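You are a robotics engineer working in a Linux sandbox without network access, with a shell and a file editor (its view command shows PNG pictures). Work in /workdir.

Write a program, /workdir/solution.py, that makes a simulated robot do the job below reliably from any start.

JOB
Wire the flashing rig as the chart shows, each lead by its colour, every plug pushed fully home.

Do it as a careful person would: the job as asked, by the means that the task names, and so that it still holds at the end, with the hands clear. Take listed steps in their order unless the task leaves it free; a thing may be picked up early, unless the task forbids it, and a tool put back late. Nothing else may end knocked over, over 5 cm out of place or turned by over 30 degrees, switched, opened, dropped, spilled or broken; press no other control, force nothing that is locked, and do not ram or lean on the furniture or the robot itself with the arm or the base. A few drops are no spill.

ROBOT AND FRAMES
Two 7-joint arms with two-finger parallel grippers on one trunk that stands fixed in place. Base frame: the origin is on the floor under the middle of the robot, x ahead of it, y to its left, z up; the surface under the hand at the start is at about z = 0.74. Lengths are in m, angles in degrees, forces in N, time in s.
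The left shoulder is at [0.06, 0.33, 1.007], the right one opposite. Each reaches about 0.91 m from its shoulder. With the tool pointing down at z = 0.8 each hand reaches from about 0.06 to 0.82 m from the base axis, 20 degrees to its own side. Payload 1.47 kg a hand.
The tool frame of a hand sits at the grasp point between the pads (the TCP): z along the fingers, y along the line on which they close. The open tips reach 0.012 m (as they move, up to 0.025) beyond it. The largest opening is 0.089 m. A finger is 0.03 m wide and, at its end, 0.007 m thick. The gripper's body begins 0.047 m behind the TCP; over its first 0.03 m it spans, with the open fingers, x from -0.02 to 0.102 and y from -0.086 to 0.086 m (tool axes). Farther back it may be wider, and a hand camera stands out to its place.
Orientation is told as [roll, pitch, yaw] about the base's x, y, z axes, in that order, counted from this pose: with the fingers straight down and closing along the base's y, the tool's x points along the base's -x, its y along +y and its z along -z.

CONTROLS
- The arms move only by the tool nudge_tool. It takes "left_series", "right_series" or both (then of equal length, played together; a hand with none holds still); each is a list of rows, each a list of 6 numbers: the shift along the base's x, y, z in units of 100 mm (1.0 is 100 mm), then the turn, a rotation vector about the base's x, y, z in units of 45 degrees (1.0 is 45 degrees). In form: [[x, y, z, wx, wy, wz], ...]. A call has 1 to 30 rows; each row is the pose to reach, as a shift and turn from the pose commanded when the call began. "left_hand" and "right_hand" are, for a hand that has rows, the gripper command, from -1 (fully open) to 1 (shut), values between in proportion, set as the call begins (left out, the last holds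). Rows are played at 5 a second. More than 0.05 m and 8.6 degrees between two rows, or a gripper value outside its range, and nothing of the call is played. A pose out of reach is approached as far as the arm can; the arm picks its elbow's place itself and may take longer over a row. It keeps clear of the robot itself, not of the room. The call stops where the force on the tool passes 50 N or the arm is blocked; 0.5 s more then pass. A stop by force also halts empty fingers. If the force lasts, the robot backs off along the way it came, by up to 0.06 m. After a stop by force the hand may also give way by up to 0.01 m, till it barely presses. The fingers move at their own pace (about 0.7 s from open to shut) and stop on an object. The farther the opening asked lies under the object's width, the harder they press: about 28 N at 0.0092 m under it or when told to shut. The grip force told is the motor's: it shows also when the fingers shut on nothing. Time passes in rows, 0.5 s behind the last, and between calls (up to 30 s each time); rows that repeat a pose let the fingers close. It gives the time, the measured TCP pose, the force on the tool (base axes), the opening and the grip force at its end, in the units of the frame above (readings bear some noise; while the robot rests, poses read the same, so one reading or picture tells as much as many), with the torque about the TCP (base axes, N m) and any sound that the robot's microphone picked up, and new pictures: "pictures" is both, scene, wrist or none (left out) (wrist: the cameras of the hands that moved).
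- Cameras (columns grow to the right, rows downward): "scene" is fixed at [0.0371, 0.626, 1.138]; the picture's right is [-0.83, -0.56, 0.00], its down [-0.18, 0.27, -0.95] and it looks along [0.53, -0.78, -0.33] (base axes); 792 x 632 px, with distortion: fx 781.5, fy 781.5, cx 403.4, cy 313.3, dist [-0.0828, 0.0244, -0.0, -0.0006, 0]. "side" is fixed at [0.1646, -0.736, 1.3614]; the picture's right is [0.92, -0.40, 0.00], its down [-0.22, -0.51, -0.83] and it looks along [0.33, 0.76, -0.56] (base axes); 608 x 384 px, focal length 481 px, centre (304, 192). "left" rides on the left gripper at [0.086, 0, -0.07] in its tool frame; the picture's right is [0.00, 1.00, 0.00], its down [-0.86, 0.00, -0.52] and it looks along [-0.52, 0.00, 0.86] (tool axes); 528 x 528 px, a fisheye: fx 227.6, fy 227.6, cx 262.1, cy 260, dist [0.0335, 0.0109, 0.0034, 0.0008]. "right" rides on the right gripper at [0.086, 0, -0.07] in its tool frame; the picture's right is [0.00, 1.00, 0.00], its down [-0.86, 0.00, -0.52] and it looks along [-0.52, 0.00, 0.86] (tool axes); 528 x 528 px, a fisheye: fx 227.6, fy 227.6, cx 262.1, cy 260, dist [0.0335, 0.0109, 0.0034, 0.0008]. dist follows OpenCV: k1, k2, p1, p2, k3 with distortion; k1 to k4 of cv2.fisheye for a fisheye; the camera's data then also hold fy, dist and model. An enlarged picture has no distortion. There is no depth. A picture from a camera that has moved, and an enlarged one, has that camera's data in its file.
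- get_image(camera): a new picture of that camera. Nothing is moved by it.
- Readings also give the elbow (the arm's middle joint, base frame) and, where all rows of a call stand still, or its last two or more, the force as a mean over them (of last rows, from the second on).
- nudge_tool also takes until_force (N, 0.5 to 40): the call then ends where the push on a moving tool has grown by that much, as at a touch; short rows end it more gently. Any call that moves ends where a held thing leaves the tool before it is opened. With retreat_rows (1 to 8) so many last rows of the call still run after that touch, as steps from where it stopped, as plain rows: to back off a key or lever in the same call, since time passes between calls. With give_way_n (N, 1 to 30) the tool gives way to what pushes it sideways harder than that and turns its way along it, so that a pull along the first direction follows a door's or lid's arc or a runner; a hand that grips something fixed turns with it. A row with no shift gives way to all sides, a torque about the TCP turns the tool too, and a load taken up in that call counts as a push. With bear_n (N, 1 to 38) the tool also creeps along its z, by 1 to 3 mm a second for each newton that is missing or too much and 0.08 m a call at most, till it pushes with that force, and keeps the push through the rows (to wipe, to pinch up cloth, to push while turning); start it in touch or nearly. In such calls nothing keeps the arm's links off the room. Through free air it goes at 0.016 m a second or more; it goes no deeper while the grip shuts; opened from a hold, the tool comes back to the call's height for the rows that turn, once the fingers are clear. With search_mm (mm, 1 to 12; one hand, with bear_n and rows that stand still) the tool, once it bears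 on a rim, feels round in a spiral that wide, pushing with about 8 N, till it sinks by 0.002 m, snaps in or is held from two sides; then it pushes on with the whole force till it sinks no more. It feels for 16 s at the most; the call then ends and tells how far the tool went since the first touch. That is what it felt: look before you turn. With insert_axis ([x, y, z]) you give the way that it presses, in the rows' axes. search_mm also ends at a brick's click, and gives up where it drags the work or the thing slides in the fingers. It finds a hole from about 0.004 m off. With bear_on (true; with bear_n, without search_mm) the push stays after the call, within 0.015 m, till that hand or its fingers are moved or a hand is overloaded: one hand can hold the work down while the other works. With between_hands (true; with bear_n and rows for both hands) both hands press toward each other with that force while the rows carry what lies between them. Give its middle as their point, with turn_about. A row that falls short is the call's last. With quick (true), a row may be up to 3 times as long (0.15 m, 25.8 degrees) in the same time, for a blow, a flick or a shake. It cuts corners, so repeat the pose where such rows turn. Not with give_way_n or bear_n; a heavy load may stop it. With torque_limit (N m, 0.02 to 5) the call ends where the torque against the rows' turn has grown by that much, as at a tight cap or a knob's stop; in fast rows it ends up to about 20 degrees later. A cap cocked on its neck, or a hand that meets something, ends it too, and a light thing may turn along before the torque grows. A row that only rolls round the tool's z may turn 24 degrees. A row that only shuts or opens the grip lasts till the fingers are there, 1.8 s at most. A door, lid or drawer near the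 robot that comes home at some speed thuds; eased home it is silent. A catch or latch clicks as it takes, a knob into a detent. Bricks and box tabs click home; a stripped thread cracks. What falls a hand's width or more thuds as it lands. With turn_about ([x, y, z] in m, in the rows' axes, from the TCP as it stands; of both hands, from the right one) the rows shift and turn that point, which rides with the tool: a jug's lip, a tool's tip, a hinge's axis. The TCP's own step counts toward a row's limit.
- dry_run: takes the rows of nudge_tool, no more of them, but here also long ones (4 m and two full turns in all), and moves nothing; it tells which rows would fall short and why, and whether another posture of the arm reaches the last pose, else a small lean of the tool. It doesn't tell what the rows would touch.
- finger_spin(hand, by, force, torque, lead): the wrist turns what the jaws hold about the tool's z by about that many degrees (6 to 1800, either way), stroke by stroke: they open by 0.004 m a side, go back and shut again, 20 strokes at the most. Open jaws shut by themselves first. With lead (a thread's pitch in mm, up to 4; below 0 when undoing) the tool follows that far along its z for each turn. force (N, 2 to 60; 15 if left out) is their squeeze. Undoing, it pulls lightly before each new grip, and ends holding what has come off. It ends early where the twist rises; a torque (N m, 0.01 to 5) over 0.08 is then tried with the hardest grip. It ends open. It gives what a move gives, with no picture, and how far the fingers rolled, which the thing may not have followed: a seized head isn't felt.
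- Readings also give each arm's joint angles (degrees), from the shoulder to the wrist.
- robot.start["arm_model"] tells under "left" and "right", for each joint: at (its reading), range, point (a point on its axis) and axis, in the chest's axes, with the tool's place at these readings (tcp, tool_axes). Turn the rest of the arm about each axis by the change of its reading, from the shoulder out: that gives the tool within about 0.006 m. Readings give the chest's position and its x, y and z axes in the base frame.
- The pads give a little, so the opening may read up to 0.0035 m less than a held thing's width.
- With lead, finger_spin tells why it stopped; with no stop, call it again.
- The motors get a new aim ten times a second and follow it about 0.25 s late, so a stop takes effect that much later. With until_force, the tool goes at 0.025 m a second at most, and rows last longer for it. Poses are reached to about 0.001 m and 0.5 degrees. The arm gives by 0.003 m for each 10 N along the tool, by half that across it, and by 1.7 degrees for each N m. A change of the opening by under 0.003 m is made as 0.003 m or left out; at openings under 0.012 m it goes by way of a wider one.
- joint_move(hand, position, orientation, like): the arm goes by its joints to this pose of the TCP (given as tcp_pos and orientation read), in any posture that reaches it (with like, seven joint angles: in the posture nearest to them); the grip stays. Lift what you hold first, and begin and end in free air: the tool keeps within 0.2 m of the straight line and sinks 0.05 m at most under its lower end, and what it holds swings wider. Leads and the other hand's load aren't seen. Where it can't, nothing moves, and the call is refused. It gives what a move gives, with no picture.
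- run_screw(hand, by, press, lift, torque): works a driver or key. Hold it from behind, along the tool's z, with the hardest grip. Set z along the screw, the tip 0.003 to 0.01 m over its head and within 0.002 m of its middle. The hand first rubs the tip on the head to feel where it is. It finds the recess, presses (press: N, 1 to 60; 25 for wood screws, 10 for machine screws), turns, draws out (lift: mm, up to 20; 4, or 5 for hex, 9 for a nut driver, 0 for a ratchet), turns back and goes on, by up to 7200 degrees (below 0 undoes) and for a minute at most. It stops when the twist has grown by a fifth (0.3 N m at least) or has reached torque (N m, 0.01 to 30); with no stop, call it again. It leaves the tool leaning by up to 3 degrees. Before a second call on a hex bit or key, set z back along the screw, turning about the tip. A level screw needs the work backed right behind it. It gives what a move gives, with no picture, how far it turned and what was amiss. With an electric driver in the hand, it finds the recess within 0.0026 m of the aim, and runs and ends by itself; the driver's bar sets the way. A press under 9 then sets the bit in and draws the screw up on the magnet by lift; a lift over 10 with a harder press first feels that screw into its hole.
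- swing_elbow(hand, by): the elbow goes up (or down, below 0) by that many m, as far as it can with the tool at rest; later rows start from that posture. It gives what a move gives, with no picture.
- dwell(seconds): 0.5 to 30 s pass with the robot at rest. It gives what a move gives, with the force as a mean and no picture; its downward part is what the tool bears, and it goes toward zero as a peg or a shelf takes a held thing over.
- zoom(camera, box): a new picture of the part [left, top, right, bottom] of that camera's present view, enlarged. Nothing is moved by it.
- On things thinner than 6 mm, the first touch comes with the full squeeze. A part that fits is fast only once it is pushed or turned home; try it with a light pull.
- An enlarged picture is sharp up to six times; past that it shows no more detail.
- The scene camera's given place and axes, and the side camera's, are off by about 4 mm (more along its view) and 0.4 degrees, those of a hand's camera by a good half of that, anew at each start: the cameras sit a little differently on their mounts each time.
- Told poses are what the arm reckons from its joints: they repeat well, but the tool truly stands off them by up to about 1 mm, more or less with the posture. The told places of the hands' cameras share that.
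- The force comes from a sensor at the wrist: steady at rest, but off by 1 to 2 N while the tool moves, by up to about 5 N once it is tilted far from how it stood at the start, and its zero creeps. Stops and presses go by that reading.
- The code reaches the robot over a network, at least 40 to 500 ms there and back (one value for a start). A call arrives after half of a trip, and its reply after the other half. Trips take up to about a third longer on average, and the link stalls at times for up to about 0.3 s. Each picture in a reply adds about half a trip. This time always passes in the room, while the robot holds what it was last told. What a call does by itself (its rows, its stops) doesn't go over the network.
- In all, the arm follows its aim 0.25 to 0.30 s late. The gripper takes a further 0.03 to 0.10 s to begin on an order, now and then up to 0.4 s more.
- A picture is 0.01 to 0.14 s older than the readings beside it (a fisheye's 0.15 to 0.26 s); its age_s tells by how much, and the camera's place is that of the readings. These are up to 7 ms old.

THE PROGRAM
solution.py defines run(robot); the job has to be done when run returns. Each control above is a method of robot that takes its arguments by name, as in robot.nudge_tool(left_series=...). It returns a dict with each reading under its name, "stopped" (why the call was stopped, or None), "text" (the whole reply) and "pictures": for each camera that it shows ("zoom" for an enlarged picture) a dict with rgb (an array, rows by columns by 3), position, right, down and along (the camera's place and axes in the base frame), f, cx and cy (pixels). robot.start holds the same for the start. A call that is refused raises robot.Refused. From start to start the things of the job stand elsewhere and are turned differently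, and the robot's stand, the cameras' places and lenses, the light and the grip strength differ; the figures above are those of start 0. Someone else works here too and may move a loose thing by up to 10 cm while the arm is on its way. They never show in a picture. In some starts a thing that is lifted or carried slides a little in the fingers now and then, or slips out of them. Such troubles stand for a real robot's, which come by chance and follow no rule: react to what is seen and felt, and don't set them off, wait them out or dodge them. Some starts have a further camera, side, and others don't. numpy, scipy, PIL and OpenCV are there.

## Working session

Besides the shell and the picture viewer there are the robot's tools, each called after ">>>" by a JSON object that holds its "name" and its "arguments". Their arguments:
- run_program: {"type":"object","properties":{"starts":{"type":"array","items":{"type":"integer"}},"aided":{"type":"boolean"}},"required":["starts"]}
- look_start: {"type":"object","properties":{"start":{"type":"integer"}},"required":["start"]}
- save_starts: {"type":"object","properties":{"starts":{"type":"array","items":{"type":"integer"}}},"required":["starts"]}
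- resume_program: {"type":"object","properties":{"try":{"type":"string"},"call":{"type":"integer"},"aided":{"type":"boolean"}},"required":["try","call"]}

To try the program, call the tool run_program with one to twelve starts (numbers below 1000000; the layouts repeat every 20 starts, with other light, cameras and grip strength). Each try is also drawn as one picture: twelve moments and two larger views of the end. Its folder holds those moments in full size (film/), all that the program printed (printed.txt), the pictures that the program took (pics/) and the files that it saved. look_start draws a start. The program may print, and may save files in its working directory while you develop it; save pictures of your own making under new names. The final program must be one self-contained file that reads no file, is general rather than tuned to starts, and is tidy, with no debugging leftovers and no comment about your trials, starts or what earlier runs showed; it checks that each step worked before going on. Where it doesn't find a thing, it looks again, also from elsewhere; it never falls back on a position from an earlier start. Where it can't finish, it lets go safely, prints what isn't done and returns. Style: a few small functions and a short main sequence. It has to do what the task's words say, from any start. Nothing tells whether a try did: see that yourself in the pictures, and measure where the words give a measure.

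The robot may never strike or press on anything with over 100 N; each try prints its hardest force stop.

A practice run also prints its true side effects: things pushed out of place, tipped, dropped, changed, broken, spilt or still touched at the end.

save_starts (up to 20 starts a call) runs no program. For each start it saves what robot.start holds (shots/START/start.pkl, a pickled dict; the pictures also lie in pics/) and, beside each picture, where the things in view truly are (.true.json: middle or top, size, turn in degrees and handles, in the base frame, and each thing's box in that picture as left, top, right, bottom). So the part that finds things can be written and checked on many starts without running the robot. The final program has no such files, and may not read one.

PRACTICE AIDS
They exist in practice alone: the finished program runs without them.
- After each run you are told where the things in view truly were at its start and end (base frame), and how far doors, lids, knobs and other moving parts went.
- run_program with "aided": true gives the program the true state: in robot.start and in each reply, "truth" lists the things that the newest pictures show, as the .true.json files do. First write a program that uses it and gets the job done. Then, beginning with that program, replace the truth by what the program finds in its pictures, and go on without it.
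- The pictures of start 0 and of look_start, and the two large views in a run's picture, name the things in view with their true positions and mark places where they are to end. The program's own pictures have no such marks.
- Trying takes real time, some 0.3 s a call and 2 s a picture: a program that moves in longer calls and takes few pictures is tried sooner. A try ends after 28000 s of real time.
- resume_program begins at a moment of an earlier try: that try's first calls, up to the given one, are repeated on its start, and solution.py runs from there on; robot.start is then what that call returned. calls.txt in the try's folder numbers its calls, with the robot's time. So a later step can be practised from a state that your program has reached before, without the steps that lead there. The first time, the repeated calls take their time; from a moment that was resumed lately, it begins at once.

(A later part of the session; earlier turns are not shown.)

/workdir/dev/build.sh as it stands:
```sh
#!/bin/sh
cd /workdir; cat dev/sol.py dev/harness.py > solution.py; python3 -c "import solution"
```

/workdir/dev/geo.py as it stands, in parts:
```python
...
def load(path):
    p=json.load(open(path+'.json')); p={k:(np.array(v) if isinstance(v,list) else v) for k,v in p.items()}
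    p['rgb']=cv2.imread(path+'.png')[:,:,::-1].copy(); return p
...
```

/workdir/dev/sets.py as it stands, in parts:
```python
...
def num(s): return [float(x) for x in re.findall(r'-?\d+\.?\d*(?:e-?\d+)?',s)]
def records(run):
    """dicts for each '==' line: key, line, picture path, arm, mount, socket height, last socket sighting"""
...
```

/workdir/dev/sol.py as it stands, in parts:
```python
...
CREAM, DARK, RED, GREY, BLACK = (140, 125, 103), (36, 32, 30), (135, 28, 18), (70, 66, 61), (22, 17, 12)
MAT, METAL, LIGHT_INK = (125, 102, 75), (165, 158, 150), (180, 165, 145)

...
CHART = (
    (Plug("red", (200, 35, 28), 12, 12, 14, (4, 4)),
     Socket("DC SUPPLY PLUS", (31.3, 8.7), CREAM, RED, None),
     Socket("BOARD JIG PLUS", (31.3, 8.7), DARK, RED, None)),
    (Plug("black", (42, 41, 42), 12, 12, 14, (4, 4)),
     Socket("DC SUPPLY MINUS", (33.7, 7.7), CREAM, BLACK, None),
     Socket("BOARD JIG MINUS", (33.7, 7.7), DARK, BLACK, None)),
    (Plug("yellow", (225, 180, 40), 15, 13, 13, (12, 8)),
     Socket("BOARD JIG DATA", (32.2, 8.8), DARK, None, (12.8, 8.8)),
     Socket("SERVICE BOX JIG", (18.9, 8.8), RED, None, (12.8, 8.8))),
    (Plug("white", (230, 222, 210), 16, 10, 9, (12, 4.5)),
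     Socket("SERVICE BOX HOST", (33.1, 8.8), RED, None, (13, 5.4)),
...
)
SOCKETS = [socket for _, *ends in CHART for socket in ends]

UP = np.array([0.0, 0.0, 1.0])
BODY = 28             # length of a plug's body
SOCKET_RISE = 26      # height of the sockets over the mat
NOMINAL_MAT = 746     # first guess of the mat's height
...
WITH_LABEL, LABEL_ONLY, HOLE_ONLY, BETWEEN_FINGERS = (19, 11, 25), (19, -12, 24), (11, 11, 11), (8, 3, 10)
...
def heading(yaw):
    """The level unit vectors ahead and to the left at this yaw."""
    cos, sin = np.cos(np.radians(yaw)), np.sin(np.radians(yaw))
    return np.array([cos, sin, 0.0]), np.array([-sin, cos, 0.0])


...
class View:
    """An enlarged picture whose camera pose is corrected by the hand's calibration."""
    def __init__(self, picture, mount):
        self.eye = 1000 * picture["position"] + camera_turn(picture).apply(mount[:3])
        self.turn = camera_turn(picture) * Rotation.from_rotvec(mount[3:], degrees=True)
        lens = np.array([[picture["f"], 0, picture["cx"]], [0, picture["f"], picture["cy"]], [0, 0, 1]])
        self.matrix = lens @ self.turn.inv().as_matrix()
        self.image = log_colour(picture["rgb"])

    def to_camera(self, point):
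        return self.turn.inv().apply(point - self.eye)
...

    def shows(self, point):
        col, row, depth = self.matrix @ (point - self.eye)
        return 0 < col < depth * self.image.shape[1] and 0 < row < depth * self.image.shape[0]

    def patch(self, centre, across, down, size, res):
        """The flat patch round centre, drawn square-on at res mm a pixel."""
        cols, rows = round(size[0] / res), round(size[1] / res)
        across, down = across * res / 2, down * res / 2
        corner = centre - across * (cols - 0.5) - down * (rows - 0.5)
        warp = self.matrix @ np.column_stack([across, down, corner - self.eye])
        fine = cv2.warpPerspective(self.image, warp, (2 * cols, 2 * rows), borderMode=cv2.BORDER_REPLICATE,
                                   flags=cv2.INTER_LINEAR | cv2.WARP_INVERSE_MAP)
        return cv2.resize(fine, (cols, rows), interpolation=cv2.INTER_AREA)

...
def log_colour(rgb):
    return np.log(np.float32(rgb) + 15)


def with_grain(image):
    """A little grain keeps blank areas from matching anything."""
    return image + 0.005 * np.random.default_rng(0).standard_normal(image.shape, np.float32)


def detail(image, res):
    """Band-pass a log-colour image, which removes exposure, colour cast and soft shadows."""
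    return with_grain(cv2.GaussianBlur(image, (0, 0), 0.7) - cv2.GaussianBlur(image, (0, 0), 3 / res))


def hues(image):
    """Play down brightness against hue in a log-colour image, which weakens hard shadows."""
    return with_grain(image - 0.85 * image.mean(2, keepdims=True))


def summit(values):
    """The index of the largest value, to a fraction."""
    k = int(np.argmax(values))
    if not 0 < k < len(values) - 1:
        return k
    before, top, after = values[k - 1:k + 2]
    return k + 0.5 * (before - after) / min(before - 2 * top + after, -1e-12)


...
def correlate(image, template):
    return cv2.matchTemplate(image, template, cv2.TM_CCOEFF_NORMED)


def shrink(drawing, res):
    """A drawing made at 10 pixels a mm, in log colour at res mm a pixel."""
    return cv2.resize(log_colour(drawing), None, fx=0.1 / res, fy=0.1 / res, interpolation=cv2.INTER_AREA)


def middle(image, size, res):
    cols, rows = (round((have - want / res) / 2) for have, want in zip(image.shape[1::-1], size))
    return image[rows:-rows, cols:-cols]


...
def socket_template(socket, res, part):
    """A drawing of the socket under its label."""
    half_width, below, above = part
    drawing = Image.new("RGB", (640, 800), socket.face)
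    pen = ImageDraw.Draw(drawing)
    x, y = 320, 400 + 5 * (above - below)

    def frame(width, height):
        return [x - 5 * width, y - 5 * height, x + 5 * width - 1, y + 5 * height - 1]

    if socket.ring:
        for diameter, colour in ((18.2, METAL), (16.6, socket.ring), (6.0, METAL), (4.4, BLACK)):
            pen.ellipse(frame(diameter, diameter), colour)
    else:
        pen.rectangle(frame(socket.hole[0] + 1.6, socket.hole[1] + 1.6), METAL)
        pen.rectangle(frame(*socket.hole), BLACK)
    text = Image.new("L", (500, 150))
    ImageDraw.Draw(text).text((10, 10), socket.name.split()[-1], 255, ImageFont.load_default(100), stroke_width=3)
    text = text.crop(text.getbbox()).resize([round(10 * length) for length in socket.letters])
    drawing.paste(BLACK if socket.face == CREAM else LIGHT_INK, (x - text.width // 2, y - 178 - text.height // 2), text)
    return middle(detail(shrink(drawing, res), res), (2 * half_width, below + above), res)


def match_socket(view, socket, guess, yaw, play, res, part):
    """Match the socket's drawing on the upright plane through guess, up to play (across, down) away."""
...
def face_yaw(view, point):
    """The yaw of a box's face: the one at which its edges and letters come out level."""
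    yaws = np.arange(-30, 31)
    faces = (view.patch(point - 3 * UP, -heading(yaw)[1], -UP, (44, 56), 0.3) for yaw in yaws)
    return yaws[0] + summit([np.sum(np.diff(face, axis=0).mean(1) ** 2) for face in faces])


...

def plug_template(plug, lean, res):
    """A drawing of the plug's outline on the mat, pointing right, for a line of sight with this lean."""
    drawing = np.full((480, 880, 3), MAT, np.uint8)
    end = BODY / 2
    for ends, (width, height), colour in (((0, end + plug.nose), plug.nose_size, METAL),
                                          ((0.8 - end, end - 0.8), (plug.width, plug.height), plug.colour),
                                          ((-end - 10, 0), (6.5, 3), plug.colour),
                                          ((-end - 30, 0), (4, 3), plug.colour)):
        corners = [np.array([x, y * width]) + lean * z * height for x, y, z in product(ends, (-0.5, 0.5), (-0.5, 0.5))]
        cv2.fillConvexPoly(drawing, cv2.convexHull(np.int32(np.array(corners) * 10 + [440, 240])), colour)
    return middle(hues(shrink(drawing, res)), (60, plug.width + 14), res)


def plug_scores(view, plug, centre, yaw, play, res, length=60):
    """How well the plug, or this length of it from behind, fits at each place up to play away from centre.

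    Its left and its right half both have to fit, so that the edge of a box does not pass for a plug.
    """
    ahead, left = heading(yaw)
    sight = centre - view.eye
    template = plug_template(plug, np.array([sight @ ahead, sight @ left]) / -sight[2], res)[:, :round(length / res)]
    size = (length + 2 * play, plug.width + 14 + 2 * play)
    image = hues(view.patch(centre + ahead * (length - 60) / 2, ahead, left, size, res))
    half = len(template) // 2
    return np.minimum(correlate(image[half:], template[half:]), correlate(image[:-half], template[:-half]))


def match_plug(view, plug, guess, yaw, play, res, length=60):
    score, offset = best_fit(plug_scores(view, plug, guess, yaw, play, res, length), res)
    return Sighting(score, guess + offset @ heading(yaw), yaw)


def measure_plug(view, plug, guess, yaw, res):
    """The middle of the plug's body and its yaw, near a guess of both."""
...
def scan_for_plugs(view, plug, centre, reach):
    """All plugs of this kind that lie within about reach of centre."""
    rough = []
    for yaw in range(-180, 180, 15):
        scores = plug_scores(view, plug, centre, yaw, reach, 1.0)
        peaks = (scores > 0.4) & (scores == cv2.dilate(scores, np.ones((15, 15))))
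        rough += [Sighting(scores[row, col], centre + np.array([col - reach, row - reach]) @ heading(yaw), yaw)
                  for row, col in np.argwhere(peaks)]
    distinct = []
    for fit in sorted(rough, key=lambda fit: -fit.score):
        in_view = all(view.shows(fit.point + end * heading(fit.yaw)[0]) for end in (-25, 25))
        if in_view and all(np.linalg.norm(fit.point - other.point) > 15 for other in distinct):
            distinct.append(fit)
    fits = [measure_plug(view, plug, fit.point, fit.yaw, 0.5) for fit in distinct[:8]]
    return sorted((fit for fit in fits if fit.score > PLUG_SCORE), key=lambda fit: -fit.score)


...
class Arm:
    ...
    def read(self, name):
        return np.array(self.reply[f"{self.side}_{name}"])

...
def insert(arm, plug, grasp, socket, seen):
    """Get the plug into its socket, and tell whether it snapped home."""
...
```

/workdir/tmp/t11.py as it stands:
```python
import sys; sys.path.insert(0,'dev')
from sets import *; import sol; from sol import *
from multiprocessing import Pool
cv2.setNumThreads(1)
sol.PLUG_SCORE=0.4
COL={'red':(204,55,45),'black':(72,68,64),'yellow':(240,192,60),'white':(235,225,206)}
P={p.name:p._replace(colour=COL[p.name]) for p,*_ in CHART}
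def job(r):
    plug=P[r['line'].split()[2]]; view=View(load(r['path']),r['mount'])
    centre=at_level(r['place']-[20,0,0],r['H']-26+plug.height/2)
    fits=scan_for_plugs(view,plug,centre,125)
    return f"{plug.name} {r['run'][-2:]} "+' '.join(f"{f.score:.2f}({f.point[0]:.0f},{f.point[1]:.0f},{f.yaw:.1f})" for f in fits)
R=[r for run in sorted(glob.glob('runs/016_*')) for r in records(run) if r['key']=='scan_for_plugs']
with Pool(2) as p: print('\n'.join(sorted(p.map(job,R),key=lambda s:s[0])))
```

View /workdir/tmp/m.png

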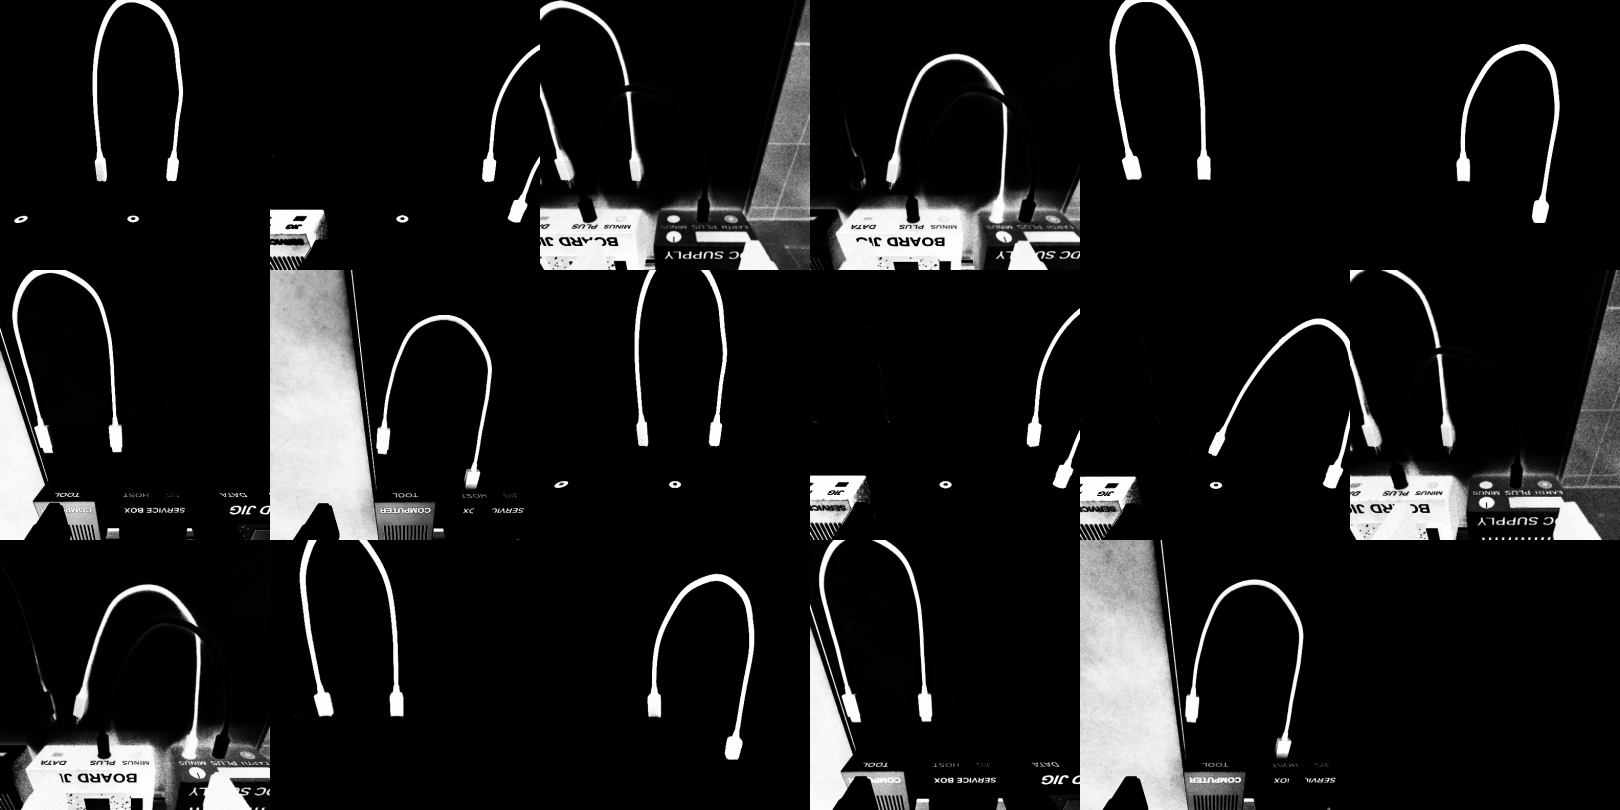

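```bash
cd /workdir; python3 - <<'E'
s=open('dev/sol.py').read()
s=s.replace('''    def shows(self, point):
        col, row, depth = self.matrix @ (point - self.eye)
        return 0 < col < depth * self.image.shape[1] and 0 < row < depth * self.image.shape[0]

''','')
s=s.replace('''        self.image = log_colour(picture["rgb"])
''','''        self.image = log_colour(picture["rgb"])
        self.ground = mat_colour(self.image)
''')
s=s.replace('''        fine = cv2.warpPerspective(self.image, warp, (2 * cols, 2 * rows), borderMode=cv2.BORDER_REPLICATE,
''','''        fine = cv2.warpPerspective(self.image, warp, (2 * cols, 2 * rows), borderValue=self.ground.tolist(),
''')
a=s.index('def hues(image)'); b=s.index('def summit')
s=s[:a]+'''def colour_gap(image, colour):
    """How far each pixel's log colour lies from this one; brightness counts little, which weakens shadows."""
    gap = image - colour
    return np.linalg.norm(gap - 0.8 * gap.mean(-1, keepdims=True), axis=-1)


def mat_colour(image):
    """The mat's log colour in this picture: the median of the third of the pixels that look most like it."""
    pixels = image[::8, ::8].reshape(-1, 3)
    return np.median(pixels[np.argsort(colour_gap(pixels, log_colour(MAT)))[:len(pixels) // 3]], axis=0)


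'''+s[b:]
a=s.index('def plug_template'); b=s.index('def match_plug')
s=s[:a]+'''def plug_pixels(image, ground, plug):
    """For each pixel, from -1 to 1, how much more it looks like this plug than like the mat or another lead."""
    gaps = {colour: colour_gap(image, log_colour(colour) - log_colour(MAT) + ground) for colour in PALETTE}
    own = gaps.pop(plug.colour)
    return with_grain(np.tanh((np.min(list(gaps.values()), axis=0) - own) / 0.1))


def plug_template(plug, lean, res):
    """The plug's outline, pointing right, for a line of sight with this lean; its metal nose may show or not."""
    drawing = np.zeros((10 * round(plug.width + 14), 10 * OUTLINE), np.float32)
    end = BODY / 2
    for ends, (width, height), value in (((0, end + plug.nose), plug.nose_size, 0.3),
                                         ((0.8 - end, end - 0.8), (plug.width, plug.height), 1),
                                         ((-end - 10, 0), (6.5, 3), 1),
                                         ((-end - 30, 0), (4, 3), 1)):
        corners = [np.array([x, y * width]) + lean * z * height for x, y, z in product(ends, (-0.5, 0.5), (-0.5, 0.5))]
        outline = cv2.convexHull(np.int32(np.array(corners) * 10 + np.array(drawing.shape[::-1]) / 2))
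        cv2.fillConvexPoly(drawing, outline, value)
    return shrink(drawing, res)


def plug_scores(view, plug, centre, yaw, play, res, length=OUTLINE):
    """How well the plug's outline, or this length of its rear, fits at each place up to play away from centre."""
    ahead, left = heading(yaw)
    sight = centre - view.eye
    template = plug_template(plug, np.array([sight @ ahead, sight @ left]) / -sight[2], res)[:, :round(length / res)]
    size = (length + 2 * play, plug.width + 14 + 2 * play)
    image = view.patch(centre + ahead * (length - OUTLINE) / 2, ahead, left, size, res)
    return correlate(plug_pixels(image, view.ground, plug), template)


'''+s[b:]
s=s.replace('res, length=60):','res, length=OUTLINE):')
s=s.replace('''        in_view = all(view.shows(fit.point + end * heading(fit.yaw)[0]) for end in (-25, 25))
        if in_view and all(''','''        if all(''')
s=s.replace('''    """A drawing made at 10 pixels a mm, in log colour at res mm a pixel."""
    return cv2.resize(log_colour(drawing), None,''','''    """A drawing made at 10 pixels a mm, at res mm a pixel."""
    return cv2.resize(drawing, None,''')
s=s.replace('middle(detail(shrink(drawing, res), res)','middle(detail(shrink(log_colour(drawing), res), res)')
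s=s.replace('(200, 35, 28), 12','(190, 50, 45), 12').replace('(42, 41, 42), 12','(59, 58, 60), 12').replace('(225, 180, 40), 15','(215, 178, 60), 15').replace('(230, 222, 210), 16','(212, 210, 206), 16')
s=s.replace('MAT, METAL, LIGHT_INK = (125, 102, 75)','MAT, METAL, LIGHT_INK = (112, 95, 75)')
s=s.replace('''SOCKETS = [socket for _, *ends in CHART for socket in ends]
''','''SOCKETS = [socket for _, *ends in CHART for socket in ends]
PALETTE = [MAT] + [plug.colour for plug, *_ in CHART]
''')
s=s.replace('''SOCKET_RISE = 26 ''','''OUTLINE = 60          # length of the drawing of a plug and the start of its cable
SOCKET_RISE = 26 ''')
open('dev/sol.py','w').write(s)
E
sed -i 's/^COL=.*//; s/p._replace(colour=COL\[p.name\])/p/; s/sol.PLUG_SCORE=0.4/sol.PLUG_SCORE=0.55/' tmp/t11.py; time python3 tmp/t11.py
cat > tmp/t13.py <<'E'
import sys; sys.path.insert(0,'dev')
from sets import *; import sol; from sol import *
P={p.name:p for p,*_ in CHART}
for run in sorted(glob.glob('runs/016_*')):
  for r in records(run):
    if r['key']!='find_plug': continue
    plug=P[r['line'].split()[2]]; v=num(r['line']); pt=np.array(v[1:4]); yaw=v[4]
    view=View(load(r['path']),r['mount']); f=measure_plug(view,plug,pt+[1,1,0],yaw+2,0.25)
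    print(run[-2:],plug.name,v[0],f"{f.score:.2f}",(np.array(heading(yaw))@(f.point-pt)).round(2),round(f.yaw-yaw,1))
E
python3 tmp/t13.py | sort -k2,2 -s | paste - - 
```

```text
black 21 0.95(377,91,-0.5) 0.73(438,161,86.0) 0.69(490,141,-89.3) 0.68(490,191,-90.2) 0.65(437,208,-90.7) 0.56(327,57,-34.2)
black 21 0.94(379,1,-17.9) 0.72(445,147,-2.1) 0.71(490,165,-112.5) 0.62(430,144,120.1) 0.61(445,-4,81.0) 0.61(280,120,59.3) 0.56(436,172,-176.6)
black 22 0.95(424,38,-0.6) 0.72(483,107,89.0) 0.69(539,87,89.3) 0.66(483,153,-91.3) 0.66(539,137,-90.4) 0.64(500,209,-161.0) 0.58(376,2,-34.4) 0.56(352,39,-180.5)
black 22 0.94(426,-53,-17.3) 0.78(492,94,-1.3) 0.73(540,113,-120.9) 0.63(494,-58,81.0) 0.59(328,67,59.4)
black 24 0.95(383,27,-1.7) 0.68(496,76,89.8) 0.68(497,125,-91.5) 0.66(444,96,84.6) 0.62(444,142,-91.3) 0.57(450,-26,-87.8) 0.55(311,29,-181.2) 0.55(333,-8,-35.6)
black 24 0.94(383,-64,-17.4) 0.80(452,82,-1.8) 0.71(497,98,-113.5) 0.63(451,-69,79.9) 0.61(451,-22,-83.8) 0.59(455,15,75.9) 0.58(287,59,58.0)
black 29 0.94(379,242,-0.5) 0.78(437,311,93.1) 0.72(437,357,-93.6) 0.68(493,291,88.5) 0.67(493,341,-90.2) 0.57(267,412,-179.9)
black 29 0.94(382,151,-17.6) 0.73(446,297,-1.8) 0.71(492,314,-120.5) 0.63(431,295,118.9) 0.60(439,368,-91.3) 0.60(283,270,59.4) 0.57(441,323,-5.4)
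black 33 0.96(378,242,-1.3) 0.70(490,341,-91.2) 0.66(490,292,89.3) 0.64(442,313,73.5) 0.57(447,191,-88.3)
black 33 0.96(380,151,-17.5) 0.84(446,298,-0.7) 0.63(448,147,81.2) 0.61(449,195,-84.2) 0.61(282,270,59.8) 0.55(489,312,-119.6)
black 38 0.93(377,192,-0.5) 0.71(437,262,88.3) 0.68(490,241,-89.9) 0.66(489,291,-85.5) 0.65(438,307,-87.8)
black 38 0.93(379,97,-20.0) 0.65(490,263,-106.4) 0.63(359,141,-21.7) 0.62(446,97,81.6) 0.60(281,219,60.5)
red 21 0.97(377,139,-0.2) 0.96(377,231,0.2)
red 21 0.94(378,137,8.1) 0.75(449,-107,78.1)
red 22 0.97(423,85,-0.5) 0.96(424,178,0.3)
red 22 0.94(425,83,8.6) 0.74(495,-163,81.1)
red 24 0.96(383,74,-1.6) 0.96(385,167,-0.6)
red 24 0.94(384,70,8.7) 0.74(451,-175,80.3)
red 29 0.96(379,381,0.3) 0.96(378,289,-0.5)
red 29 0.94(379,287,8.3) 0.73(450,42,80.9)
red 33 0.97(377,290,-0.3) 0.97(378,382,0.2)
red 33 0.95(379,289,8.5) 0.72(452,46,69.2)
red 38 0.96(378,331,0.3) 0.94(378,239,-1.0)
red 38 0.95(378,238,8.9) 0.68(448,-9,83.4)
red 38 0.97(391,126,-24.5) 0.68(448,-8,82.9)
white 21 0.93(378,-190,-0.3) 0.82(378,-283,-1.9) 0.58(498,-247,91.6) 0.57(498,-271,-90.0)
white 21 0.95(441,-155,1.1) 0.92(379,-282,-7.8)
white 22 0.93(424,-244,-0.5) 0.76(424,-336,-1.8) 0.58(546,-307,99.9)
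white 22 0.95(487,-209,1.5) 0.92(426,-336,-8.1) 0.57(548,-279,94.5) 0.57(396,-390,-145.1)
white 24 0.92(378,-256,-1.6) 0.75(377,-349,-3.6) 0.60(497,-334,-105.0)
white 24 0.94(441,-223,0.3) 0.91(378,-348,-9.5)
white 29 0.91(379,-39,-0.7) 0.72(381,-134,-6.2) 0.59(505,-91,-168.5) 0.57(499,-118,-74.9)
white 29 0.95(443,-4,0.6) 0.90(381,-131,-8.6)
white 33 0.94(378,-39,-0.2) 0.83(378,-131,-1.1) 0.59(504,-90,-167.0)
white 33 0.94(442,-4,0.5) 0.92(380,-131,-8.6) 0.56(344,-233,-42.7)
white 38 0.92(380,-89,-0.4) 0.72(381,-184,-6.1) 0.59(504,-141,-168.6)
white 38 0.95(442,-54,1.2) 0.89(380,-182,-8.8)
yellow 21 0.96(377,-143,-0.2) 0.93(377,-50,-0.2)
yellow 21 0.95(377,-142,-1.4) 0.82(439,-30,-1.2)
yellow 22 0.95(423,-196,-0.4) 0.93(423,-103,-0.2)
yellow 22 0.95(424,-196,-1.9) 0.82(486,-85,-1.9)
yellow 24 0.95(378,-207,-1.7) 0.94(379,-116,-0.9)
yellow 24 0.95(378,-208,-3.5) 0.82(442,-98,-2.1) 0.61(442,-99,-70.5)
yellow 29 0.96(378,9,-0.4) 0.93(378,101,-0.2)
yellow 29 0.95(378,9,-1.9) 0.81(441,118,-2.2)
yellow 33 0.96(377,10,-0.1) 0.92(377,102,-0.4)
yellow 33 0.93(378,9,-1.9) 0.80(441,119,-3.2) 0.62(449,122,-70.5)
yellow 38 0.96(377,-41,-0.3) 0.93(377,51,-0.2)
yellow 38 0.94(378,-41,-2.3) 0.82(440,70,-2.1)
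21 black 0.86 0.96 [0.14 0.01] -0.0	21 black 0.77 0.02 [ 6.87 -0.39] 11.7
22 black 0.86 0.95 [0.03 0.02] -0.0	22 black 0.78 0.95 [0.11 0.09] 0.0
24 black 0.85 0.96 [0.05 0.06] 0.1	24 black 0.77 0.96 [0.01 0.12] 0.1
29 black 0.83 0.96 [0.   0.12] 0.1	29 black 0.75 0.96 [0.04 0.13] 0.0
33 black 0.89 0.97 [0.08 0.03] 0.1	33 black 0.83 0.97 [0.09 0.05] -0.0
38 black 0.81 0.94 [0.08 0.13] -0.1	38 black 0.74 0.94 [0.03 0.04] 0.1
21 red 0.96 0.97 [0.03 0.  ] -0.0	21 red 0.96 0.97 [0.03 0.03] -0.0
22 red 0.96 0.97 [-0.07  0.  ] -0.0	22 red 0.96 0.97 [-0.03 -0.01] -0.0
24 red 0.96 0.98 [-0.02 -0.03] 0.1	24 red 0.96 0.97 [-0.03  0.02] 0.0
29 red 0.95 0.98 [-0.11 -0.01] 0.0	29 red 0.95 0.97 [-0.04  0.01] 0.0
33 red 0.97 0.98 [ 0.06 -0.03] 0.1	33 red 0.97 0.97 [ 0.06 -0.02] 0.1
38 red 0.94 0.97 [-0.07  0.02] -0.0	38 red 0.95 0.97 [-0.03  0.01] 0.0
38 red 0.84 0.83 [-0.04  0.04] 0.0	21 white 0.92 0.96 [0.6  0.05] 0.0
21 white 0.92 0.94 [0.58 0.1 ] 0.1	22 white 0.94 0.96 [0.51 0.11] 0.0
22 white 0.93 0.94 [0.49 0.09] 0.1	24 white 0.94 0.95 [0.4  0.09] -0.1
24 white 0.93 0.93 [0.45 0.01] -0.1	29 white 0.93 0.95 [0.51 0.03] -0.2
29 white 0.92 0.93 [0.81 0.08] -0.1	33 white 0.94 0.96 [0.43 0.03] -0.0
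33 white 0.93 0.94 [0.39 0.08] 0.1	38 white 0.93 0.96 [1.02 0.07] -0.1
38 white 0.92 0.92 [ 1.07 -0.07] -0.1	21 yellow 0.9 0.95 [-0.02  0.05] -0.2
21 yellow 0.88 0.95 [-0.1   0.07] -0.2	22 yellow 0.92 0.96 [-0.07  0.09] -0.1
22 yellow 0.9 0.96 [-0.01  0.1 ] 0.1	24 yellow 0.91 0.97 [-0.    0.03] 0.1
24 yellow 0.9 0.96 [0.02 0.1 ] -0.0	29 yellow 0.89 0.96 [-0.02  0.05] -0.0
29 yellow 0.87 0.97 [-0.06  0.06] 0.2	33 yellow 0.92 0.96 [-0.08  0.11] 0.2
33 yellow 0.9 0.96 [-0.06  0.07] 0.2	38 yellow 0.89 0.96 [-0.03  0.03] -0.1
38 yellow 0.86 0.96 [-0.07  0.07] 0.0	
real	0m29.624s
user	0m51.894s
sys	0m0.240s
```

```bash
cd /workdir; sed -i 's/(?:e-?\\d+)?/(?:e[-+]?\\d+)?/' dev/sets.py
cat > tmp/t14.py <<'E'
import sys; sys.path.insert(0,'dev')
from sets import *; import sol; from sol import *
P={p.name:p for p,*_ in CHART}; S={s.name:s for s in SOCKETS}
for run in sorted(glob.glob('runs/016_*')):
  for r in records(run):
    if r['key']!='stays_in': continue
    plug=P[r['conn'][0]]; socket=S[r['conn'][1]]; pt,yaw=r['seen']; ahead,left=heading(yaw)
    view=View(load(r['path']),r['mount'])
    face=match_socket(view,socket,pt,yaw,(4,5),0.3,LABEL_ONLY)
    o=[]
    for L in (22,26):
        f=match_plug(view,plug,face.point-18*ahead,yaw,12,0.25,L); d=np.array([ahead,left])@(face.point-f.point)-[14,0]
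        o.append(f"{f.score:.2f} gap {d[0]:5.2f} lat {d[1]:5.2f}")
    print(plug.name,socket.name.split()[0],run[-2:],f"{face.score:.2f}",(face.point-pt).round(1),*o,sep='\t')
E
python3 tmp/t14.py | sort -k1,2 -s
```

```text
black	BOARD	21	0.89	[1.2 0.9 0. ]	0.85 gap -0.64 lat  0.31	0.77 gap  2.68 lat  0.28
black	BOARD	22	0.90	[0.4 0.6 0. ]	0.80 gap -0.73 lat  0.84	0.72 gap  3.47 lat  0.85
black	BOARD	24	0.88	[0.8 0.4 0. ]	0.89 gap -1.10 lat  0.29	0.81 gap  2.02 lat  0.26
black	BOARD	29	0.89	[1.  0.7 0. ]	0.76 gap -1.40 lat  0.59	0.69 gap -1.30 lat  0.59
black	BOARD	33	0.89	[0.5 0.7 0. ]	0.96 gap -1.05 lat  0.45	0.88 gap  2.23 lat  0.47
black	BOARD	38	0.88	[1.  0.9 0. ]	0.81 gap -0.95 lat  0.50	0.74 gap  2.47 lat  0.47
black	DC	21	0.86	[0.6 0.5 0. ]	0.83 gap -0.92 lat  0.54	0.85 gap -1.58 lat  0.58
black	DC	22	0.89	[0.8 0.3 0. ]	0.82 gap -1.71 lat  0.45	0.85 gap -1.59 lat  0.51
black	DC	24	0.88	[0.6 0.4 0. ]	0.88 gap -0.83 lat  0.21	0.89 gap -1.52 lat  0.23
black	DC	29	0.86	[0.8 0.8 0. ]	0.73 gap -2.37 lat  0.54	0.77 gap -2.14 lat  0.60
black	DC	33	0.87	[0.5 0.7 0. ]	0.95 gap -1.21 lat  0.70	0.95 gap -1.44 lat  0.74
black	DC	38	0.88	[0.4 0.5 0. ]	0.86 gap -1.17 lat  0.64	0.88 gap -1.85 lat  0.67
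red	BOARD	21	0.95	[0.6 0.3 0. ]	0.97 gap -0.87 lat -0.29	0.97 gap -0.86 lat -0.28
red	BOARD	22	0.96	[ 0.6 -0.3  0. ]	0.97 gap -1.06 lat  0.03	0.97 gap -1.07 lat  0.03
red	BOARD	24	0.96	[0.9 0.3 0. ]	0.97 gap -0.74 lat  0.27	0.97 gap -0.73 lat  0.27
red	BOARD	29	0.96	[ 0.  -0.2  0. ]	0.97 gap -1.24 lat  0.09	0.97 gap -1.23 lat  0.10
red	BOARD	33	0.95	[ 1.5 -0.2  0. ]	0.97 gap -0.95 lat -0.04	0.97 gap -0.92 lat -0.03
red	BOARD	38	0.95	[0.5 0.1 0. ]	0.97 gap -1.19 lat  0.02	0.97 gap -1.20 lat  0.03
red	DC	21	0.95	[ 0.7 -0.1  0. ]	0.97 gap -1.21 lat -0.01	0.98 gap -1.23 lat -0.00
red	DC	22	0.96	[0.7 0.1 0. ]	0.97 gap -1.35 lat  0.15	0.98 gap -1.35 lat  0.15
red	DC	24	0.96	[1.  0.1 0. ]	0.97 gap -1.22 lat -0.17	0.97 gap -1.23 lat -0.16
red	DC	29	0.96	[ 0.4 -0.1  0. ]	0.97 gap -1.48 lat  0.19	0.98 gap -1.48 lat  0.18
red	DC	33	0.95	[ 1.3 -0.2  0. ]	0.97 gap -1.06 lat -0.13	0.97 gap -1.12 lat -0.09
red	DC	38	0.96	[ 0.7 -0.   0. ]	0.97 gap -1.16 lat  0.08	0.97 gap -1.17 lat  0.09
white	COMPUTER	21	0.95	[1.9 0.3 0. ]	0.97 gap -0.65 lat  0.34	0.97 gap -0.66 lat  0.34
white	COMPUTER	22	0.97	[2.1 0.6 0. ]	0.96 gap -1.37 lat  0.28	0.97 gap -1.42 lat  0.27
white	COMPUTER	24	0.95	[1.9 0.8 0. ]	0.96 gap -1.59 lat  0.54	0.97 gap -1.61 lat  0.52
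white	COMPUTER	29	0.96	[2.5 0.6 0. ]	0.94 gap -4.97 lat  0.44	0.95 gap -4.89 lat  0.43
white	COMPUTER	33	0.96	[ 1.8 -0.4  0. ]	0.97 gap -1.06 lat  0.21	0.98 gap -1.07 lat  0.21
white	COMPUTER	38	0.95	[ 1.9 -0.7  0. ]	0.94 gap -2.56 lat  0.77	0.95 gap -2.64 lat  0.75
white	SERVICE	21	0.87	[0.9 0.3 0. ]	0.97 gap -0.70 lat  0.29	0.98 gap -0.71 lat  0.28
white	SERVICE	22	0.92	[ 0.7 -0.   0. ]	0.97 gap -1.18 lat  0.10	0.97 gap -1.18 lat  0.09
white	SERVICE	24	0.91	[0.5 0.3 0. ]	0.97 gap -1.37 lat  0.01	0.98 gap -1.37 lat  0.01
white	SERVICE	29	0.91	[ 0.4 -0.1  0. ]	0.96 gap -1.84 lat  0.03	0.96 gap -1.90 lat  0.02
white	SERVICE	33	0.91	[ 0.7 -0.1  0. ]	0.97 gap -1.09 lat -0.02	0.98 gap -1.09 lat -0.02
white	SERVICE	38	0.90	[0.9 0.3 0. ]	0.95 gap -1.61 lat  0.07	0.96 gap -1.69 lat  0.07
yellow	BOARD	21	0.88	[ 0.3 -0.4  0. ]	0.97 gap -0.51 lat -0.17	0.96 gap -0.51 lat -0.17
yellow	BOARD	22	0.89	[ 0.7 -0.1  0. ]	0.97 gap -1.05 lat -0.63	0.96 gap -1.06 lat -0.63
yellow	BOARD	24	0.89	[ 0.8 -0.4  0. ]	0.97 gap -1.22 lat -0.26	0.97 gap -1.22 lat -0.26
yellow	BOARD	29	0.88	[ 0.6 -0.4  0. ]	0.97 gap -1.29 lat -0.13	0.97 gap -1.29 lat -0.13
yellow	BOARD	33	0.88	[-0.1 -0.2  0. ]	0.97 gap -0.94 lat -0.46	0.97 gap -0.94 lat -0.46
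yellow	BOARD	38	0.87	[ 0.9 -0.3  0. ]	0.97 gap -1.02 lat -0.25	0.97 gap -1.03 lat -0.25
yellow	SERVICE	21	0.88	[1.1 0.  0. ]	0.97 gap -0.21 lat  0.80	0.96 gap -0.21 lat  0.80
yellow	SERVICE	22	0.89	[1.7 0.7 0. ]	0.97 gap -0.83 lat  0.68	0.97 gap -0.83 lat  0.68
yellow	SERVICE	24	0.89	[1.1 0.5 0. ]	0.97 gap -0.92 lat  0.70	0.97 gap -0.93 lat  0.70
yellow	SERVICE	29	0.90	[1.5 0.6 0. ]	0.97 gap -1.09 lat  0.98	0.97 gap -1.10 lat  0.99
yellow	SERVICE	33	0.89	[1.4 0.9 0. ]	0.97 gap  0.17 lat  0.51	0.97 gap  0.16 lat  0.51
yellow	SERVICE	38	0.89	[1.1 0.5 0. ]	0.97 gap -0.75 lat  1.06	0.97 gap -0.76 lat  1.06
```

```bash
cd /workdir; cat > tmp/t15.py <<'E'
import sys; sys.path.insert(0,'dev')
from sets import *; import sol; from sol import *
from collections import defaultdict
P={p.name:p for p,*_ in CHART}; S={s.name:s for s in SOCKETS}
O=defaultdict(list)
for run in sorted(glob.glob('runs/016_*')):
  for r in records(run):
    if r['key'] not in('stays_in','measure_socket') or r['mount'] is None and r['key']=='stays_in': continue
    plug=P[r['conn'][0]]; socket=S[r['conn'][1]]; pt,yaw=r['seen']; ahead,left=heading(yaw)
    view=View(load(r['path']),r['mount'] if r['mount'] is not None else np.zeros(6))
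    g=pt+[6,-5,0]
    rough=max((match_socket(view,socket,g+[x,0,0],0,(20,20),0.8,LABEL_ONLY) for x in (-20,0,20)),key=lambda s:s.score)
    y=face_yaw(view,rough.point)
    fits={o:match_socket(view,o,rough.point,y,(4,4),0.4,LABEL_ONLY) for o in SOCKETS}
    other=max(f.score for o,f in fits.items() if o!=socket)
    face=fits[socket]
    hole=match_socket(view,socket,face.point,y,(3,3),0.2,HOLE_ONLY)
    wl=match_socket(view,socket,face.point,y,(3,3),0.8,WITH_LABEL)
    f=match_plug(view,plug,face.point-20*ahead,y,12,0.25,22)
    O[r['key'],socket.name].append([rough.score,np.linalg.norm(rough.point-pt),abs(y-yaw),face.score,other,hole.score,wl.score,f.score,np.linalg.norm(hole.point-pt)])
print('rough dist dyaw label other hole withlabel plug holeoff')
for k in sorted(O):
    a=np.array(O[k]); print(k[0][:5],k[1].ljust(17),len(a),' | '.join(f"{lo:.2f}-{hi:.2f}" for lo,hi in zip(a.min(0),a.max(0))))
E
python3 tmp/t15.py
```

```text
rough dist dyaw label other hole withlabel plug holeoff
measu BOARD JIG DATA    13 0.75-0.90 | 0.22-0.69 | 0.00-0.11 | 0.87-0.89 | 0.31-0.36 | 0.87-0.97 | 0.86-0.90 | 0.03-0.04 | 0.01-0.11
measu BOARD JIG MINUS   6 0.79-0.85 | 0.56-0.74 | 0.01-0.08 | 0.88-0.90 | 0.42-0.46 | 0.88-0.92 | 0.86-0.88 | 0.30-0.33 | 0.01-0.08
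measu BOARD JIG PLUS    21 0.80-0.92 | 0.00-1.04 | 0.00-0.21 | 0.88-0.96 | 0.44-0.47 | 0.75-0.94 | 0.82-0.92 | 0.03-0.04 | 0.00-0.08
measu COMPUTER TOOL     6 0.78-0.84 | 0.37-0.83 | 0.02-0.05 | 0.92-0.95 | 0.48-0.49 | 0.90-0.95 | 0.84-0.93 | 0.22-0.33 | 0.01-0.08
measu DC SUPPLY MINUS   6 0.78-0.83 | 0.64-0.80 | 0.00-0.06 | 0.87-0.88 | 0.41-0.43 | 0.93-0.94 | 0.90-0.92 | 0.27-0.54 | 0.02-0.06
measu DC SUPPLY PLUS    48 0.70-0.90 | 0.02-0.88 | 0.00-0.07 | 0.84-0.95 | 0.26-0.39 | 0.84-0.92 | 0.83-0.92 | 0.03-0.04 | 0.00-0.08
measu SERVICE BOX HOST  20 0.70-0.88 | 0.12-0.84 | 0.00-0.08 | 0.87-0.94 | 0.37-0.39 | 0.93-0.98 | 0.83-0.91 | 0.01-0.59 | 0.01-0.07
measu SERVICE BOX JIG   13 0.78-0.87 | 0.73-1.16 | 0.01-0.07 | 0.84-0.87 | 0.39-0.43 | 0.87-0.97 | 0.76-0.87 | 0.03-0.04 | 0.01-0.09
stays BOARD JIG DATA    6 0.74-0.84 | 0.20-1.05 | 0.03-0.16 | 0.87-0.89 | 0.33-0.35 | 0.22-0.24 | 0.68-0.71 | 0.97-0.97 | 0.46-1.48
stays BOARD JIG MINUS   6 0.76-0.86 | 0.77-1.63 | 0.05-0.21 | 0.88-0.90 | 0.42-0.47 | 0.44-0.53 | 0.67-0.72 | 0.76-0.96 | 0.64-1.38
stays BOARD JIG PLUS    6 0.82-0.88 | 0.27-1.62 | 0.01-0.10 | 0.94-0.95 | 0.44-0.45 | 0.49-0.58 | 0.77-0.80 | 0.97-0.97 | 0.42-1.64
stays COMPUTER TOOL     6 0.80-0.91 | 1.88-2.65 | 0.03-0.60 | 0.92-0.95 | 0.48-0.50 | 0.14-0.19 | 0.35-0.39 | 0.94-0.97 | 0.29-1.54
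stays DC SUPPLY MINUS   6 0.77-0.86 | 0.71-1.13 | 0.00-0.12 | 0.86-0.90 | 0.41-0.43 | 0.62-0.63 | 0.76-0.78 | 0.73-0.95 | 0.55-1.00
stays DC SUPPLY PLUS    6 0.84-0.88 | 0.47-1.41 | 0.02-0.15 | 0.94-0.95 | 0.29-0.32 | 0.52-0.55 | 0.80-0.81 | 0.97-0.97 | 0.69-1.59
stays SERVICE BOX HOST  6 0.72-0.78 | 0.50-1.04 | 0.06-0.31 | 0.86-0.92 | 0.36-0.37 | 0.15-0.18 | 0.56-0.60 | 0.95-0.97 | 0.94-1.86
stays SERVICE BOX JIG   6 0.79-0.87 | 1.22-1.81 | 0.00-0.26 | 0.85-0.88 | 0.39-0.42 | 0.13-0.15 | 0.46-0.49 | 0.97-0.97 | 1.12-2.19
```

```bash
cd /workdir; python3 - <<'E'
s=open('dev/sol.py').read()
s=s.replace('MAT, METAL, LIGHT_INK = (112, 95, 75)','MAT, SHADED_MAT, METAL, LIGHT_INK = (112, 95, 75), (58, 49, 39)').replace('PALETTE = [MAT] +','PALETTE = [MAT, SHADED_MAT] +')
s=s.replace('plug.nose_size, 0.3)','plug.nose_size, 0.4)')
open('dev/sol.py','w').write(s)
E
python3 tmp/t15.py | cut -d'|' -f1,6,8 | grep MINUS; python3 tmp/t14.py | grep black | cut -f1-4,6 | paste - -; python3 tmp/t13.py | sort -k2,2 -s | paste - - - ; python3 tmp/t11.py | grep black | cut -c1-120
```

```text
measu BOARD JIG MINUS   6 0.79-0.85 | 0.88-0.92 | 0.28-0.34 
measu DC SUPPLY MINUS   6 0.78-0.83 | 0.93-0.94 | 0.27-0.40 
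stays BOARD JIG MINUS   6 0.76-0.86 | 0.44-0.53 | 0.89-0.93 
stays DC SUPPLY MINUS   6 0.77-0.86 | 0.62-0.63 | 0.89-0.94 
black	DC	21	0.86	0.93 gap -8.00 lat  0.74	black	BOARD	21	0.89	0.91 gap -2.41 lat  0.32
black	DC	22	0.89	0.93 gap -8.00 lat  0.89	black	BOARD	22	0.90	0.89 gap -2.43 lat  0.91
black	DC	24	0.88	0.93 gap -8.00 lat  0.47	black	BOARD	24	0.88	0.91 gap -8.00 lat  0.37
black	DC	29	0.86	0.93 gap -8.00 lat  1.05	black	BOARD	29	0.89	0.91 gap -8.00 lat  0.91
black	DC	33	0.87	0.94 gap -6.59 lat  0.85	black	BOARD	33	0.89	0.93 gap -2.32 lat  0.45
black	DC	38	0.88	0.89 gap -7.68 lat  1.00	black	BOARD	38	0.88	0.90 gap -8.00 lat  0.77
21 black 0.86 0.95 [ 0.19 -0.03] 0.3	21 black 0.77 0.94 [ 0.12 -0.04] 0.4	22 black 0.86 0.93 [ 0.04 -0.12] -0.2
22 black 0.78 0.93 [ 0.11 -0.14] -0.3	24 black 0.85 0.94 [ 0.1  -0.05] -0.0	24 black 0.77 0.93 [ 0.  -0.2] -0.1
29 black 0.83 0.93 [ 0.   -0.09] -0.3	29 black 0.75 0.93 [ 0.12 -0.08] -0.3	33 black 0.89 0.94 [ 0.05 -0.05] -0.3
33 black 0.83 0.94 [ 0.01 -0.1 ] -0.4	38 black 0.81 0.94 [ 0.03 -0.02] 0.2	38 black 0.74 0.94 [ 0.01 -0.12] 0.4
21 red 0.96 0.97 [0.02 0.  ] -0.0	21 red 0.96 0.97 [0.02 0.03] -0.0	22 red 0.96 0.97 [-0.07  0.  ] 0.0
22 red 0.96 0.97 [-0.04 -0.02] -0.0	24 red 0.96 0.97 [-0.02 -0.04] 0.1	24 red 0.96 0.97 [-0.04  0.01] 0.0
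29 red 0.95 0.97 [-0.11 -0.02] 0.0	29 red 0.95 0.97 [-0.05  0.  ] 0.0	33 red 0.97 0.97 [ 0.05 -0.03] 0.1
33 red 0.97 0.97 [ 0.07 -0.02] 0.1	38 red 0.94 0.97 [-0.07  0.01] -0.0	38 red 0.95 0.97 [-0.04  0.  ] 0.1
38 red 0.84 0.82 [-0.03  0.03] 0.1	21 white 0.92 0.96 [0.47 0.04] 0.0	21 white 0.92 0.94 [0.43 0.09] 0.1
22 white 0.94 0.96 [0.4 0.1] 0.0	22 white 0.93 0.94 [0.3  0.07] 0.1	24 white 0.94 0.96 [0.36 0.08] -0.1
24 white 0.93 0.94 [0.3 0. ] -0.1	29 white 0.93 0.96 [0.25 0.02] -0.2	29 white 0.92 0.93 [0.33 0.07] -0.1
33 white 0.94 0.96 [0.39 0.03] -0.0	33 white 0.93 0.94 [0.31 0.07] 0.1	38 white 0.93 0.96 [0.49 0.06] -0.1
38 white 0.92 0.93 [ 0.59 -0.07] -0.2	21 yellow 0.9 0.93 [-0.09  0.05] -0.3	21 yellow 0.88 0.94 [-0.12  0.07] -0.2
22 yellow 0.92 0.95 [-0.1   0.09] -0.1	22 yellow 0.9 0.95 [-0.03  0.1 ] 0.1	24 yellow 0.91 0.95 [-0.03  0.03] 0.1
24 yellow 0.9 0.95 [-0.    0.09] -0.0	29 yellow 0.89 0.94 [-0.02  0.05] -0.0	29 yellow 0.87 0.95 [-0.06  0.06] 0.2
33 yellow 0.92 0.94 [-0.12  0.12] 0.2	33 yellow 0.9 0.95 [-0.1   0.07] 0.2	38 yellow 0.89 0.95 [-0.09  0.02] -0.0
38 yellow 0.86 0.95 [-0.09  0.07] -0.0		
black 21 0.88(378,90,-2.8) 0.70(490,64,80.5) 0.66(491,141,-89.2) 0.64(414,161,109.1) 0.62(413,209,-87.6) 0.60(425,92,-11
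black 21 0.88(379,-0,-18.3) 0.71(446,150,6.4) 0.69(488,84,85.2) 0.67(490,165,-111.7) 0.63(406,39,-111.0) 0.60(422,-31,95
black 22 0.85(424,37,-2.7) 0.73(539,8,77.0) 0.65(499,208,-165.1) 0.62(462,104,108.8) 0.62(461,155,-90.1) 0.61(372,5,-35.
black 22 0.85(426,-54,-18.9) 0.81(490,95,2.5) 0.72(540,30,79.0) 0.64(537,74,-170.8) 0.62(541,113,-120.2) 0.59(393,-6,-25
black 24 0.86(383,26,-2.7) 0.69(496,-3,75.0) 0.69(425,145,-109.9) 0.66(425,97,104.9) 0.62(498,75,90.4) 0.59(428,-4,-96.6
black 24 0.86(383,-65,-17.7) 0.82(450,84,3.4) 0.70(496,17,80.3) 0.67(497,99,-119.9) 0.66(428,-8,-95.3) 0.64(428,-66,89.7
black 29 0.85(379,241,-1.2) 0.72(494,213,77.2) 0.59(494,292,89.0) 0.58(414,311,111.1) 0.56(412,359,-87.1)
black 29 0.84(382,150,-17.3) 0.81(446,300,5.4) 0.72(494,233,79.1) 0.63(495,316,-124.5) 0.59(450,146,81.2) 0.58(451,228,8
black 33 0.86(378,241,-2.6) 0.65(265,413,9.9) 0.62(491,292,88.9) 0.59(425,212,-93.4) 0.55(491,342,-90.4)
black 33 0.86(381,150,-18.4) 0.84(444,299,4.5) 0.67(491,234,83.3) 0.63(490,277,-171.9) 0.61(425,208,-86.9) 0.60(427,255,
black 38 0.85(378,191,-2.1) 0.70(378,93,-10.5) 0.69(490,163,79.2) 0.61(415,261,113.0) 0.60(412,309,-86.5) 0.59(449,176,7
black 38 0.83(379,96,-21.1) 0.69(491,184,78.0) 0.64(359,141,-21.6) 0.62(447,250,6.4) 0.59(449,145,-83.1) 0.59(405,139,-1
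```

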